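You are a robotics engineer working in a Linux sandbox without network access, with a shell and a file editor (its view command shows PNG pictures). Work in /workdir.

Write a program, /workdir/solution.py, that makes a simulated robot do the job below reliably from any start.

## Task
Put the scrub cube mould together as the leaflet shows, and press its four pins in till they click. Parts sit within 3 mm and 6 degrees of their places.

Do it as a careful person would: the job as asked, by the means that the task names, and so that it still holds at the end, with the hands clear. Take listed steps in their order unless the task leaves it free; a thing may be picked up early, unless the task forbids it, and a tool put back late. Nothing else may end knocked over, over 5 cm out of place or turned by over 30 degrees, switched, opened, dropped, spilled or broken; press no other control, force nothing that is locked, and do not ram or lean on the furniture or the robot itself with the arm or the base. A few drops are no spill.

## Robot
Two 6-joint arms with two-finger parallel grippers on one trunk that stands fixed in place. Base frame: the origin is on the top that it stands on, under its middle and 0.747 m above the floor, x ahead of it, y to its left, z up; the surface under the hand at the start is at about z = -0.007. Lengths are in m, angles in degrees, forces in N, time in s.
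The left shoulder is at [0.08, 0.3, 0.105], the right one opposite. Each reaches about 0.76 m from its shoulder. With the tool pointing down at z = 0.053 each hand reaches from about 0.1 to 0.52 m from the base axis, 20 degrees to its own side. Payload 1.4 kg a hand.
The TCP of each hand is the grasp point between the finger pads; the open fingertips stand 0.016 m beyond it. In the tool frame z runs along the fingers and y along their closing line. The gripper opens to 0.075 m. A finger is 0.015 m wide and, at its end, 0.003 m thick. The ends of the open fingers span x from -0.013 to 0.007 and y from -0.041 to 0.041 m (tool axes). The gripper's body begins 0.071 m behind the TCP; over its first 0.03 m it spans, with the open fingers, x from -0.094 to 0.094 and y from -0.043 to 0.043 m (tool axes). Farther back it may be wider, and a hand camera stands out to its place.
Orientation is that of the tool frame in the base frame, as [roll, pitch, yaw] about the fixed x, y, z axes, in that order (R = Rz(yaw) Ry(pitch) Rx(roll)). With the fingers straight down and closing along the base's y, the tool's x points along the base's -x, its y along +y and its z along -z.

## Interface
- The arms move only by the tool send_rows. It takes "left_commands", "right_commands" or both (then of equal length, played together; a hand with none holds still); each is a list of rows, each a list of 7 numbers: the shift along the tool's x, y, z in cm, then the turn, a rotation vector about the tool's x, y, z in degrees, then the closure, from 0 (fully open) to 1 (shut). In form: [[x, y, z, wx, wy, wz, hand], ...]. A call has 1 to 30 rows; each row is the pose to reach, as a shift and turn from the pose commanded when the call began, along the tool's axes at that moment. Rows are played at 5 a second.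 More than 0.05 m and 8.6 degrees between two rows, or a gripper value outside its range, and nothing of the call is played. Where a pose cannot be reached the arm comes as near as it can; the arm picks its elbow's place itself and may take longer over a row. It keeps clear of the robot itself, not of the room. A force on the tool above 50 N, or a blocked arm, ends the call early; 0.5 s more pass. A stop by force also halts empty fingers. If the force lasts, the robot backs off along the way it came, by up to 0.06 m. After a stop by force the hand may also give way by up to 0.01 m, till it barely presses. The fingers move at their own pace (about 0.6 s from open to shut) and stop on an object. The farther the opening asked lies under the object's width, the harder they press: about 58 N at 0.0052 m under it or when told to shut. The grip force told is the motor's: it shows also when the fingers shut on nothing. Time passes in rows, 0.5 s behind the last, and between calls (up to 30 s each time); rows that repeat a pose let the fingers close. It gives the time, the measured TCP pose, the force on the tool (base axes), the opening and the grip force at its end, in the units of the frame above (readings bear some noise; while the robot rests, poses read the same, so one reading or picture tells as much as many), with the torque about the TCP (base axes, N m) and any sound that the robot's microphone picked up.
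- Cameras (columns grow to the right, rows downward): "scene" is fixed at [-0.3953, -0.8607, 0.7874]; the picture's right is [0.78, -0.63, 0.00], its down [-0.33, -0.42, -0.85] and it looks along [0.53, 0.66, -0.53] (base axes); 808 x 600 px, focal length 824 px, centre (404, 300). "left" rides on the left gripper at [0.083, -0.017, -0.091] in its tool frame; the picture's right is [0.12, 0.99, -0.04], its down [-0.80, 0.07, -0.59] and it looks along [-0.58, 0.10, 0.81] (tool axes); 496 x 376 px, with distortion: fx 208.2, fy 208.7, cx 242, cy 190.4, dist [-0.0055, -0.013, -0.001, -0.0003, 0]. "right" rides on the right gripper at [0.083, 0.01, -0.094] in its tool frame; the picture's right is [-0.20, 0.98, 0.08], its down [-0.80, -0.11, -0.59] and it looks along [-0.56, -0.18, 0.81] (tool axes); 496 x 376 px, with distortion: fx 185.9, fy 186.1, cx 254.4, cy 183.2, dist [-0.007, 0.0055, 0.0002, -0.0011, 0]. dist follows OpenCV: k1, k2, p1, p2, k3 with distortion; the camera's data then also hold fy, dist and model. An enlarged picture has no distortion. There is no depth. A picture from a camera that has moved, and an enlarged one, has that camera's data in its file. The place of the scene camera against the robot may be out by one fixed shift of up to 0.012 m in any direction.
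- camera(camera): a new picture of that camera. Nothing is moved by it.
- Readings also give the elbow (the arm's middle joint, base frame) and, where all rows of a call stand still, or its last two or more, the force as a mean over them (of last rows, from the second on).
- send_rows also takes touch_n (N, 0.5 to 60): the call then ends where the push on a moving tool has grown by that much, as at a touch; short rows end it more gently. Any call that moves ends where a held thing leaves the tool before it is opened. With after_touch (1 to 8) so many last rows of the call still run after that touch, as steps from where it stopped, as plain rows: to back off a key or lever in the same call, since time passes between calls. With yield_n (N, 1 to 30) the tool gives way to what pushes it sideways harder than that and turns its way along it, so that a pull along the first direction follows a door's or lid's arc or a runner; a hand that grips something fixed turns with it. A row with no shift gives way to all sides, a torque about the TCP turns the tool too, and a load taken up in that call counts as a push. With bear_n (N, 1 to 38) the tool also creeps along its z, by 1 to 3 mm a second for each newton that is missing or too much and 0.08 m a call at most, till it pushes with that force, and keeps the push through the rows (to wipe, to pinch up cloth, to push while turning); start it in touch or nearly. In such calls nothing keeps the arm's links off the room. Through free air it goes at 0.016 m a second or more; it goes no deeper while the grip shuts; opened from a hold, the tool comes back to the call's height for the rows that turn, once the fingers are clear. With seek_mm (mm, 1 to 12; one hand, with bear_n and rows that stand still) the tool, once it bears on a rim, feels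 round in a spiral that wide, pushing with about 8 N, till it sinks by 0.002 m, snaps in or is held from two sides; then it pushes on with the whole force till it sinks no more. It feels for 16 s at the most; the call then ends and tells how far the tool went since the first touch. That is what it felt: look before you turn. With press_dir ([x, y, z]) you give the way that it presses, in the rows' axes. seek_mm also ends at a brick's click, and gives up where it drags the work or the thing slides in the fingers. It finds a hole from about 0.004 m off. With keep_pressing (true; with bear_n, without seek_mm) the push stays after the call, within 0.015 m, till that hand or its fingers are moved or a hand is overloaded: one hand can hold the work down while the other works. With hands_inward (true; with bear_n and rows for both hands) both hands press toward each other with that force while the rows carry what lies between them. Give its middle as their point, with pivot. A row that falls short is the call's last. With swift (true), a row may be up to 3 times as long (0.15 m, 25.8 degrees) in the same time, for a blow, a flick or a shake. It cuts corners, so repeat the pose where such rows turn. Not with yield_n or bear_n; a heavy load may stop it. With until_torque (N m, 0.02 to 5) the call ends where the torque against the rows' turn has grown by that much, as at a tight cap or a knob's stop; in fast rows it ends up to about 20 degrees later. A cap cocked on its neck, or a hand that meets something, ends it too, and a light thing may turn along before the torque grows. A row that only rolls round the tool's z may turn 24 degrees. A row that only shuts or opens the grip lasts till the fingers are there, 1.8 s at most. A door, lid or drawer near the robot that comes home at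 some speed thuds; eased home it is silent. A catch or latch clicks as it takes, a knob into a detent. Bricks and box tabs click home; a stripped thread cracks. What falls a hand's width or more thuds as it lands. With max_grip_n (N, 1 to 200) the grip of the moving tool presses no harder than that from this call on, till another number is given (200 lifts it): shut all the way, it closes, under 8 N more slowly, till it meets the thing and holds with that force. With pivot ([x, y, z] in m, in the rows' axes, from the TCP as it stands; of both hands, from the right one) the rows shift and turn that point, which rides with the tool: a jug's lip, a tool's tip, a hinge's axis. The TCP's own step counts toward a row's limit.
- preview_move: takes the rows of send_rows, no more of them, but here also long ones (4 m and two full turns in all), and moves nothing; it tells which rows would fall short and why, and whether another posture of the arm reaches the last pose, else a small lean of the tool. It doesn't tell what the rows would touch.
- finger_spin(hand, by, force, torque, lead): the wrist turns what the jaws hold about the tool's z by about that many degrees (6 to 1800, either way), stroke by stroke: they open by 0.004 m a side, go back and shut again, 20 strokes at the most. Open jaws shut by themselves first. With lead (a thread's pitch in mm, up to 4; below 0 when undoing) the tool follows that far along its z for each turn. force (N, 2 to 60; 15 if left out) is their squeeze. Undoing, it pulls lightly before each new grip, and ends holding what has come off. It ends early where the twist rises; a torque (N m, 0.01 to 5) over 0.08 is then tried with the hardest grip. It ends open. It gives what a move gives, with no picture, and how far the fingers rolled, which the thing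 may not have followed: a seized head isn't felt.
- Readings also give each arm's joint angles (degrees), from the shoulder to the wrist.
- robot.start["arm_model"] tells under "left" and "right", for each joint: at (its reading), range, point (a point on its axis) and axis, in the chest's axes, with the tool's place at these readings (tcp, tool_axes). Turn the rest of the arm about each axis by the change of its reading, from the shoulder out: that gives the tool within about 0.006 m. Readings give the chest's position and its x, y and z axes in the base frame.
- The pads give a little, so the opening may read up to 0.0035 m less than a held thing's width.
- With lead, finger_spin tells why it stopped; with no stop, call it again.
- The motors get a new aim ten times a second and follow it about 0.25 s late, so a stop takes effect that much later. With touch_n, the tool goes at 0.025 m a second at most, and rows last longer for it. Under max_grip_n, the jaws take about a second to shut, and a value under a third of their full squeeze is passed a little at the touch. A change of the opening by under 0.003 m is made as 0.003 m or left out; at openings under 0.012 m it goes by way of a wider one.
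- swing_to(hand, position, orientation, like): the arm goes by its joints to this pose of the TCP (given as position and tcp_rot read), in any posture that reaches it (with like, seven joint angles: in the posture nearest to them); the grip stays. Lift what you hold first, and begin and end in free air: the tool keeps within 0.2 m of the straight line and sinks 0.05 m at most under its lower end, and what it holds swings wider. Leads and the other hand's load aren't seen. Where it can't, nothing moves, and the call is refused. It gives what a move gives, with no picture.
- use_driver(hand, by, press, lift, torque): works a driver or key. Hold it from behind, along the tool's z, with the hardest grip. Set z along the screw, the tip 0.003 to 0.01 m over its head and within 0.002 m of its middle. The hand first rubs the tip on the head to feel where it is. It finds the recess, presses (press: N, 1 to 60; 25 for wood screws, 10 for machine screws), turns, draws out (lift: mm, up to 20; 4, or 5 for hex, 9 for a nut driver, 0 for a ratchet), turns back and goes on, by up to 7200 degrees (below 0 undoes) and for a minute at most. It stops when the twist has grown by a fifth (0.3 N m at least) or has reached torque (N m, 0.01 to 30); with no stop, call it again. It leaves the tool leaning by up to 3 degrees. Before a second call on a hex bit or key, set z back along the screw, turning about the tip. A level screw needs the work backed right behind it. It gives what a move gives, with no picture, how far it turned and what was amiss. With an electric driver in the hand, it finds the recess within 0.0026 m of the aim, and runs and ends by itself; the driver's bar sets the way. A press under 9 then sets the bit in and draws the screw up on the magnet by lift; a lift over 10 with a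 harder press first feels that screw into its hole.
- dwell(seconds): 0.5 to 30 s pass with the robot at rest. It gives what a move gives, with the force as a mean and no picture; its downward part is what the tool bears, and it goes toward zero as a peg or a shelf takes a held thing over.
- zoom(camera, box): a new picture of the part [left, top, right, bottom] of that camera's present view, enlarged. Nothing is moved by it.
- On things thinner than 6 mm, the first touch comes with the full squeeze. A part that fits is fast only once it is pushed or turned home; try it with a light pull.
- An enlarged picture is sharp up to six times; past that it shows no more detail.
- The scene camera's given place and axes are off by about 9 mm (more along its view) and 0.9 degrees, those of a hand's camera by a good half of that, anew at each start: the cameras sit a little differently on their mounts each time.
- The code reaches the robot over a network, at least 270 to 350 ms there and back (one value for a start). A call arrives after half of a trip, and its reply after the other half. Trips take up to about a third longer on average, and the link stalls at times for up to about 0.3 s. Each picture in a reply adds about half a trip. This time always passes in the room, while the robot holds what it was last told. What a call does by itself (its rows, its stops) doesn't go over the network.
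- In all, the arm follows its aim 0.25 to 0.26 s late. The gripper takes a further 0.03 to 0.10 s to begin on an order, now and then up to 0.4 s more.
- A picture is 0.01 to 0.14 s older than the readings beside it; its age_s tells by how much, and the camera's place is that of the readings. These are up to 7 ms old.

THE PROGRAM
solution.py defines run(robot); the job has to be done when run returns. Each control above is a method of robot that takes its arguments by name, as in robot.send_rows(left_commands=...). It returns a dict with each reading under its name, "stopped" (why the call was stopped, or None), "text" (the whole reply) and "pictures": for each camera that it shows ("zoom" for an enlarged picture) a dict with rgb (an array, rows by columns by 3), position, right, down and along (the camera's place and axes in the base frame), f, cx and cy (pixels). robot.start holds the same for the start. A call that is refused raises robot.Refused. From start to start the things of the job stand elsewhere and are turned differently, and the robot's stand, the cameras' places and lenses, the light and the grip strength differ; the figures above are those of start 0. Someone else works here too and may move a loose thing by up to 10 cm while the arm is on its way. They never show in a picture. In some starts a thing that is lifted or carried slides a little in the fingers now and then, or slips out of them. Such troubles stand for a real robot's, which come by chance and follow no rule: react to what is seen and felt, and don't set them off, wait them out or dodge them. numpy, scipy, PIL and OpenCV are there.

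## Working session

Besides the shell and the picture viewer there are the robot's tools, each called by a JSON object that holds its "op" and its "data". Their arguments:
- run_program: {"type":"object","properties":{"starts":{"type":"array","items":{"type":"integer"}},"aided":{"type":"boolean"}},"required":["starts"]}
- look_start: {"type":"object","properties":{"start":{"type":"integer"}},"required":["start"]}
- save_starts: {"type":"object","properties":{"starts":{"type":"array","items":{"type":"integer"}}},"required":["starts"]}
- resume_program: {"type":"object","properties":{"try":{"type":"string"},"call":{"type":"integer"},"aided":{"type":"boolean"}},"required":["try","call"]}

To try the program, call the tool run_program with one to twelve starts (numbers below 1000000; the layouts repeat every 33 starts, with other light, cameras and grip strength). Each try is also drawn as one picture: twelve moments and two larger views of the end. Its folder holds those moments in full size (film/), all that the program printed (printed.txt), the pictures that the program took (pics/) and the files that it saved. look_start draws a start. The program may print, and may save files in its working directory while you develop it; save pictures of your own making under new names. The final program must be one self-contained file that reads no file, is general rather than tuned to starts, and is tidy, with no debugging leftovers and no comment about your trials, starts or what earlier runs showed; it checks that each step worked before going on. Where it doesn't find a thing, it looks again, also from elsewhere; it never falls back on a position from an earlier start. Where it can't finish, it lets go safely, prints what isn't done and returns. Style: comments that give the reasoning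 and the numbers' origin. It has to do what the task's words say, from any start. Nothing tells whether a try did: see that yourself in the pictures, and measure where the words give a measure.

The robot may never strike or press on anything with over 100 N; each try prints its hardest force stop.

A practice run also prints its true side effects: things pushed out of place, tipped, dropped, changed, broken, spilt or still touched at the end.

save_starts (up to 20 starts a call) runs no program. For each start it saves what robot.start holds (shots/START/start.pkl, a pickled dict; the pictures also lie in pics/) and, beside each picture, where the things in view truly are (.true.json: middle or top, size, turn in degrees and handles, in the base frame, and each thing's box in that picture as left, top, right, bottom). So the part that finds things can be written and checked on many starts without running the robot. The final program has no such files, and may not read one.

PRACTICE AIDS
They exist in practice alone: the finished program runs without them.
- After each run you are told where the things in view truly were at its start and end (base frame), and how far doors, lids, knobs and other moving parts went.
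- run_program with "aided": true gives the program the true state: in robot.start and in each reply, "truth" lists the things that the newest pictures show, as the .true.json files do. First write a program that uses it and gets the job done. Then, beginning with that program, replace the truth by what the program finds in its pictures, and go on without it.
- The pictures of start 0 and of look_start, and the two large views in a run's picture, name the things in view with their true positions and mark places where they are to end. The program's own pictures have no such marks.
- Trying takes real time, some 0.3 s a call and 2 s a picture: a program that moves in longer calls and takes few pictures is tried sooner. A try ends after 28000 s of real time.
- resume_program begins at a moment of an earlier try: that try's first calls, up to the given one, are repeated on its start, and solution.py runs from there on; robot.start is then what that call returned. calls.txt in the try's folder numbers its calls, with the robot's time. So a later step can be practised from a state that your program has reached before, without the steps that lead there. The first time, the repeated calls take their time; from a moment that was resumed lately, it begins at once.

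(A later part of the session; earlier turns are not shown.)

View /workdir/v/a.png

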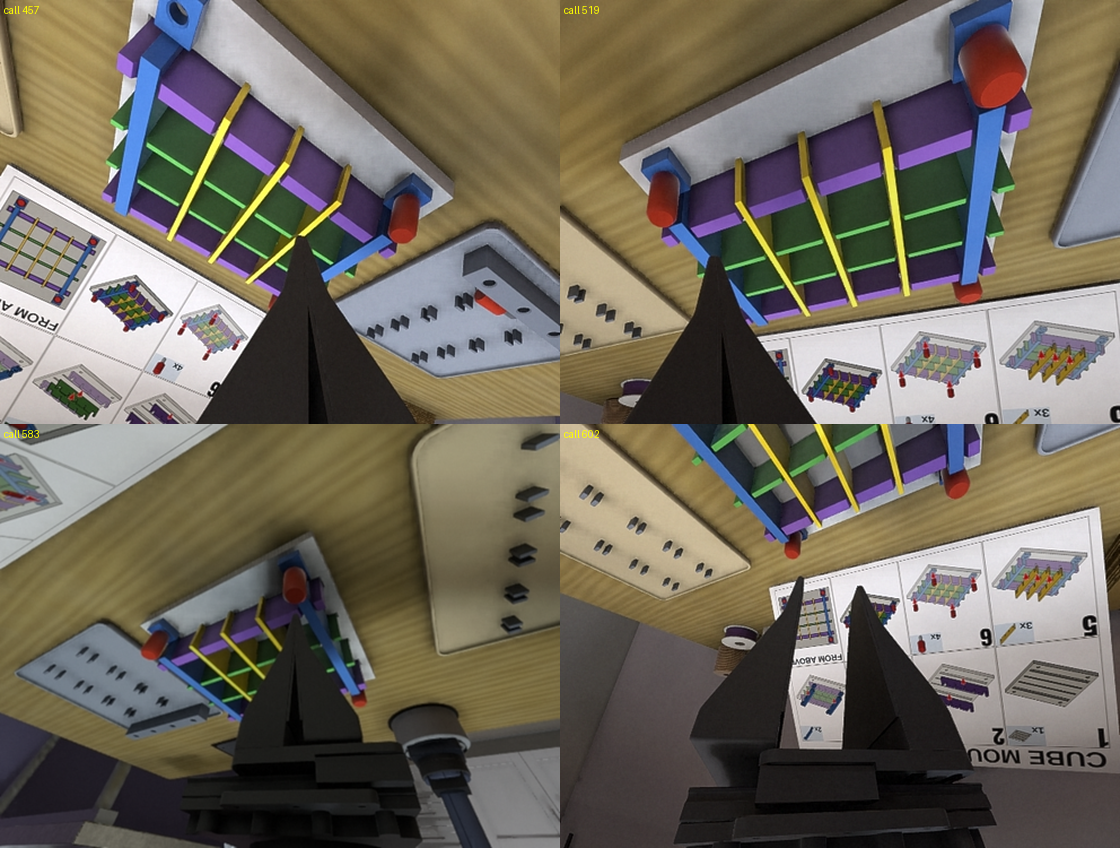

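View /workdir/v/b.png

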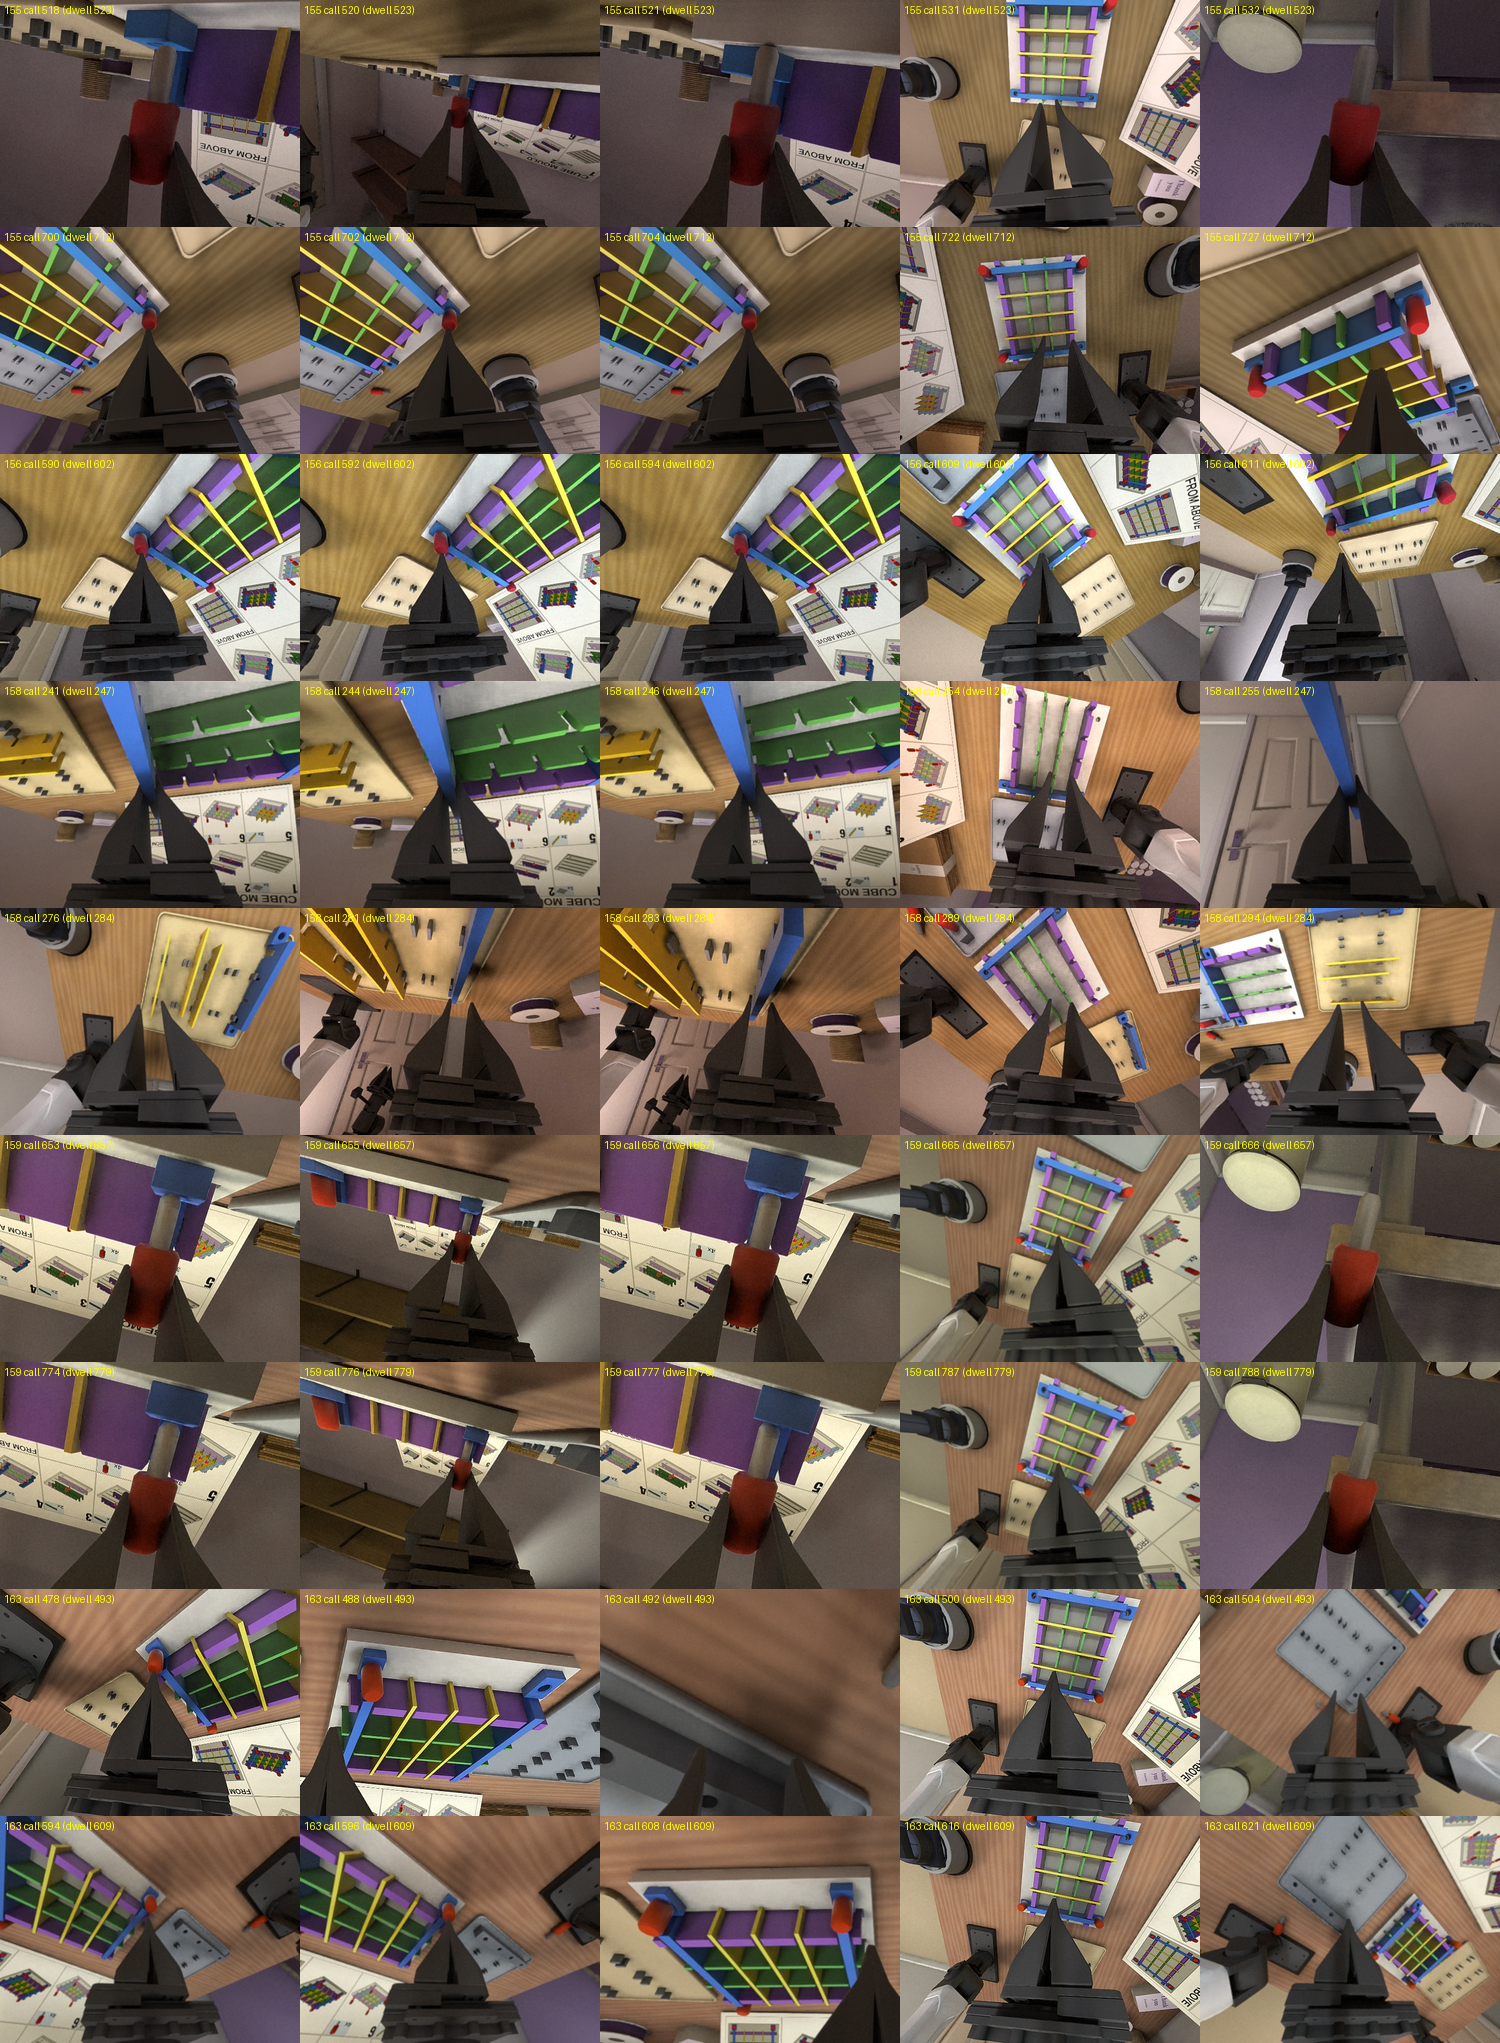

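```bash
cd /workdir && cat rec.py; cat insp.py; for s in 155 156 158 159 161 163; do echo == $s; cat runs/035_start$s/printed.txt | tail -8; ls runs/035_start$s; done
```

```text
"""the last three pictures before each recovery and two after"""
import glob,sys
from PIL import Image, ImageDraw
ims=[]
for d in sorted(glob.glob('runs/%s_*'%sys.argv[1])):
    L=[l.split() for l in open(d+'/calls.txt')]; calls=[int(l[0]) for l in L if 'zoom' in l]
    fs=sorted(glob.glob(d+'/pics/*_zoom.png'),key=lambda s:int(s.split('/')[-1].split('_')[0]))
    for w in [int(l[0]) for l in L if 'dwell' in l]:
        k=sum(c<w for c in calls)
        for j in range(k-3,k+2):
            j=min(j,len(fs)-1); im=Image.open(fs[j]).convert('RGB').resize((300,227),Image.LANCZOS); ImageDraw.Draw(im).text((4,4),'%s call %d (dwell %d)'%(d[14:],calls[j],w),fill=(255,255,0)); ims.append(im)
W=Image.new('RGB',(1500,len(ims)//5*227))
for i,im in enumerate(ims): W.paste(im,((i%5)*300,(i//5)*227))
W.save(sys.argv[2])
import glob,sys
from PIL import Image, ImageDraw
d='runs/'+sys.argv[1]
calls=[int(l.split()[0]) for l in open(d+'/calls.txt') if 'zoom' in l]
fs=sorted(glob.glob(d+'/pics/*_zoom.png'),key=lambda s:int(s.split('/')[-1].split('_')[0]))
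pick=sorted(sorted([(c-p,c,f) for p,c,f in zip(calls,calls[1:],fs[1:]) if c>300])[-4:],key=lambda t:t[1])
W=Image.new('RGB',(2*560,2*424))
for i,(_,c,f) in enumerate(pick):
    im=Image.open(f).convert('RGB').resize((560,424),Image.LANCZOS); ImageDraw.Draw(im).text((4,4),'call %d'%c,fill=(255,255,0)); W.paste(im,((i%2)*560,(i//2)*424))
W.save(sys.argv[2])
== 155
Done: the mould is together and its four pins are home.
calls.txt
film
film.png
pics
printed.txt
solution.py
== 156
Done: the mould is together and its four pins are home.
calls.txt
film
film.png
pics
printed.txt
solution.py
== 158
Done: the mould is together and its four pins are home.
calls.txt
film
film.png
pics
printed.txt
solution.py
== 159
Done: the mould is together and its four pins are home.
calls.txt
film
film.png
pics
printed.txt
solution.py
== 161
Done: the mould is together and its four pins are home.
calls.txt
film
film.png
pics
printed.txt
solution.py
== 163
Done: the mould is together and its four pins are home.
calls.txt
film
film.png
pics
printed.txt
solution.py
```

```bash
cd /workdir && sed -n 1,6p runs/035_start163/calls.txt && sed -n 478,510p runs/035_start163/calls.txt; ls runs/035_start163/film; ls runs/035_start163/pics | head; for s in 155 156; do echo == $s; grep -n -i -E "stop|force" runs/035_start$s/calls.txt | head -5; done
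```

```text
1 1.0 s swing_to
2 6.0 s send_rows
3 7.2 s swing_to
4 10.9 s send_rows
5 11.3 s zoom
6 17.0 s send_rows
478 1055.1 s zoom
479 1057.0 s send_rows
480 1058.3 s send_rows
481 1059.6 s send_rows
482 1060.9 s send_rows
483 1062.2 s send_rows
484 1063.5 s send_rows
485 1065.2 s send_rows
486 1067.5 s send_rows
487 1071.9 s send_rows
488 1072.3 s zoom
489 1107.3 s send_rows
490 1108.8 s send_rows
491 1113.8 s send_rows
492 1114.1 s zoom
493 1116.1 s dwell
494 1117.6 s send_rows
495 1119.9 s send_rows
496 1121.4 s send_rows
497 1125.7 s send_rows
498 1130.6 s send_rows
499 1132.5 s send_rows
500 1132.9 s zoom
501 1142.2 s send_rows
502 1143.9 s send_rows
503 1148.5 s send_rows
504 1149.0 s zoom
505 1151.5 s send_rows
506 1151.8 s zoom
507 1157.4 s send_rows
508 1161.2 s send_rows
509 1161.5 s zoom
510 1171.1 s send_rows
00_0s.png
01_48s.png
02_91s.png
03_158s.png
04_243s.png
05_378s.png
06_526s.png
07_764s.png
08_894s.png
09_1114s.png
10_1304s.png
11_1572s.png
000_left.json
000_left.png
000_right.json
000_right.png
000_scene.json
000_scene.png
006_zoom.json
006_zoom.png
013_zoom.json
013_zoom.png
== 155
== 156
```

View /workdir/runs/035_start163/film.png

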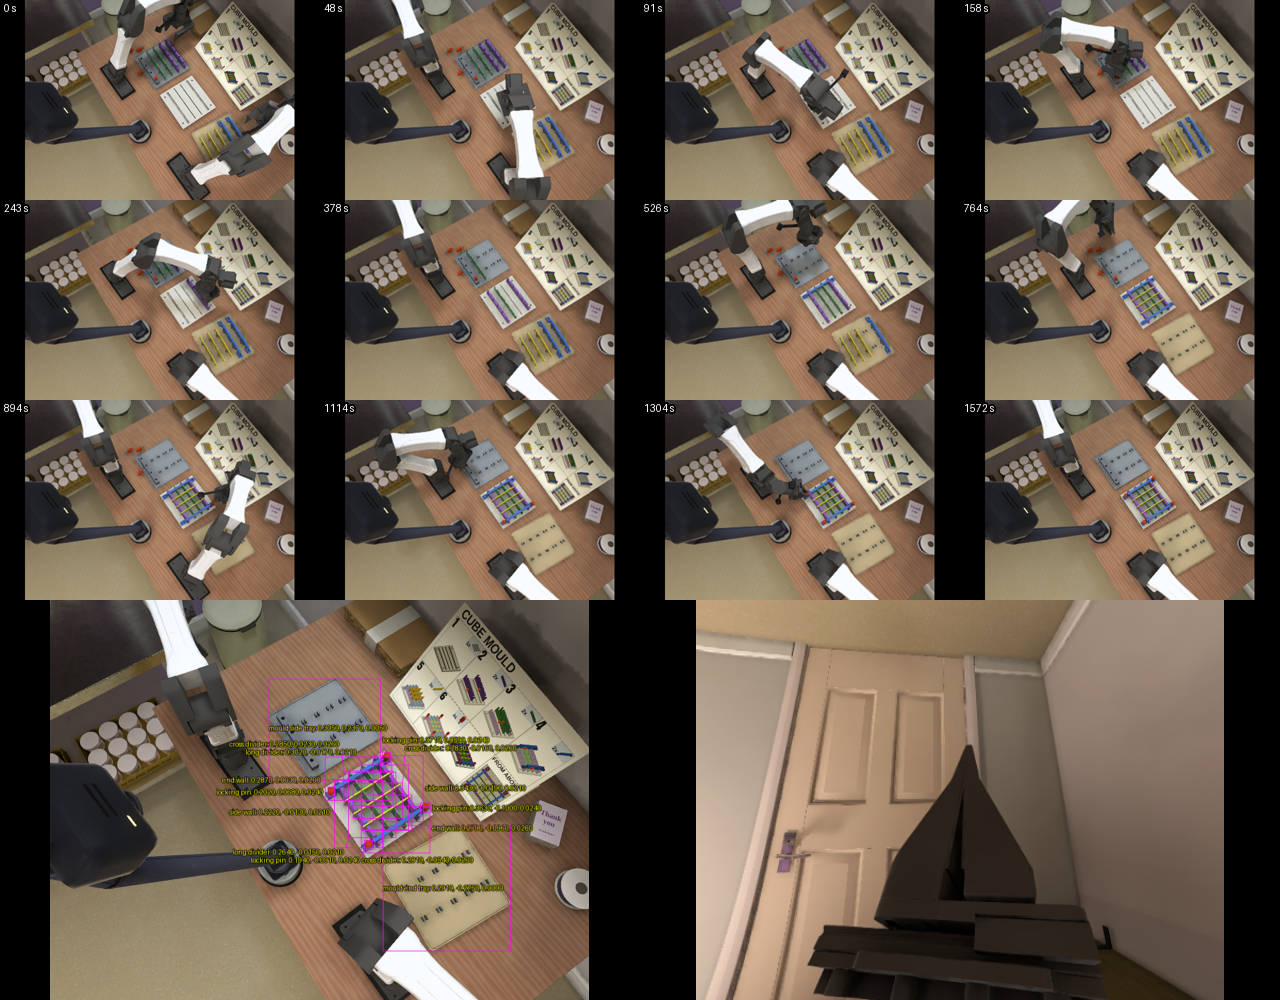

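```bash
cd /workdir && python3 - <<'E'
from PIL import Image, ImageDraw
import glob
d='runs/035_start163'
fs=['00_0s','07_764s','08_894s','09_1114s','10_1304s','11_1572s']
W=Image.new('RGB',(1500,1000+380))
for i,f in enumerate(fs):
    im=Image.open(f'{d}/film/{f}.png').convert('RGB'); w,h=im.size
    c=im.crop((int(.22*w),int(.1*h),int(.22*w)+int(.5*h),int(.6*h))).resize((500,500),Image.LANCZOS)
    ImageDraw.Draw(c).text((4,4),f,fill=(255,255,0)); W.paste(c,((i%3)*500,(i//3)*500))
calls=[int(l.split()[0]) for l in open(d+'/calls.txt') if 'zoom' in l]
ps=sorted(glob.glob(d+'/pics/*_zoom.png'),key=lambda s:int(s.split('/')[-1].split('_')[0]))
for i,c in enumerate([492,504,506]):
    im=Image.open(ps[calls.index(c)]).convert('RGB').resize((500,380),Image.LANCZOS); ImageDraw.Draw(im).text((4,4),'call %d'%c,fill=(255,255,0)); W.paste(im,(i*500,1000))
W.save('v/c.png')
E
cmp solution.py final_v1.py && cmp solution.py runs/035_start164/solution.py && echo "same as validated"; python3 -m py_compile solution.py && echo compiles; grep -n -E "open\(|pickle|\.save\(|imwrite|truth|np\.load" solution.py | head; grep -n "print(" solution.py; sed -n 700,713p runs/035_start155/calls.txt; sed -n 590,603p runs/035_start156/calls.txt
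```

```text
same as validated
compiles
853:    # The robot refuses a posture in which the arm would meet itself by its readings, whatever the truth.
2355:        print("Done: the mould is together and its four pins are home.")
2357:        print(f"Not done, as {setback}. Not in place: {job.missing()}.")
700 1445.1 s zoom
701 1446.6 s send_rows
702 1446.9 s zoom
703 1448.3 s send_rows
704 1448.6 s zoom
705 1450.4 s send_rows
706 1451.6 s send_rows
707 1452.8 s send_rows
708 1454.0 s send_rows
709 1455.2 s send_rows
710 1456.5 s send_rows
711 1457.6 s send_rows
712 1458.9 s dwell
713 1459.9 s swing_to
590 1251.5 s zoom
591 1253.1 s send_rows
592 1253.4 s zoom
593 1255.0 s send_rows
594 1255.3 s zoom
595 1257.3 s send_rows
596 1258.6 s send_rows
597 1259.9 s send_rows
598 1261.2 s send_rows
599 1262.5 s send_rows
600 1263.8 s send_rows
601 1265.1 s send_rows
602 1266.5 s dwell
603 1267.5 s swing_to
```

View /workdir/v/c.png

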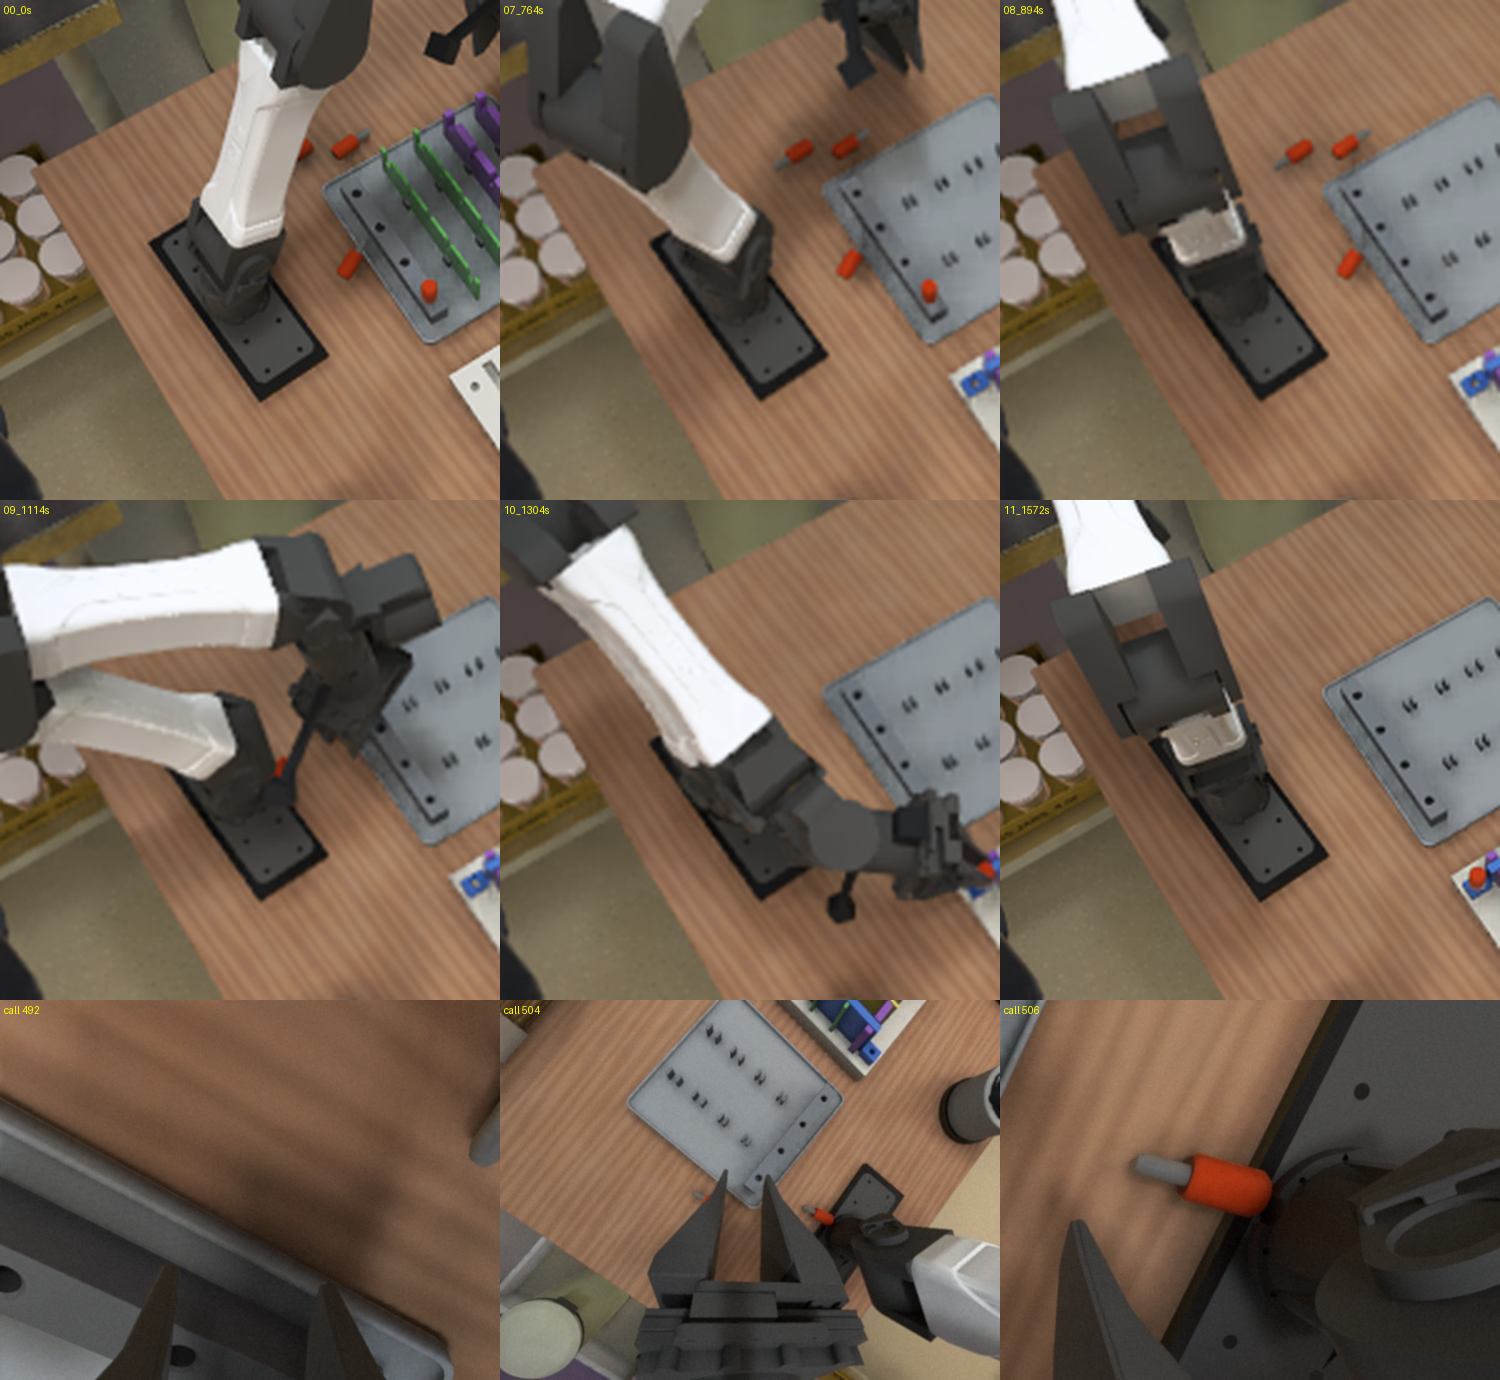

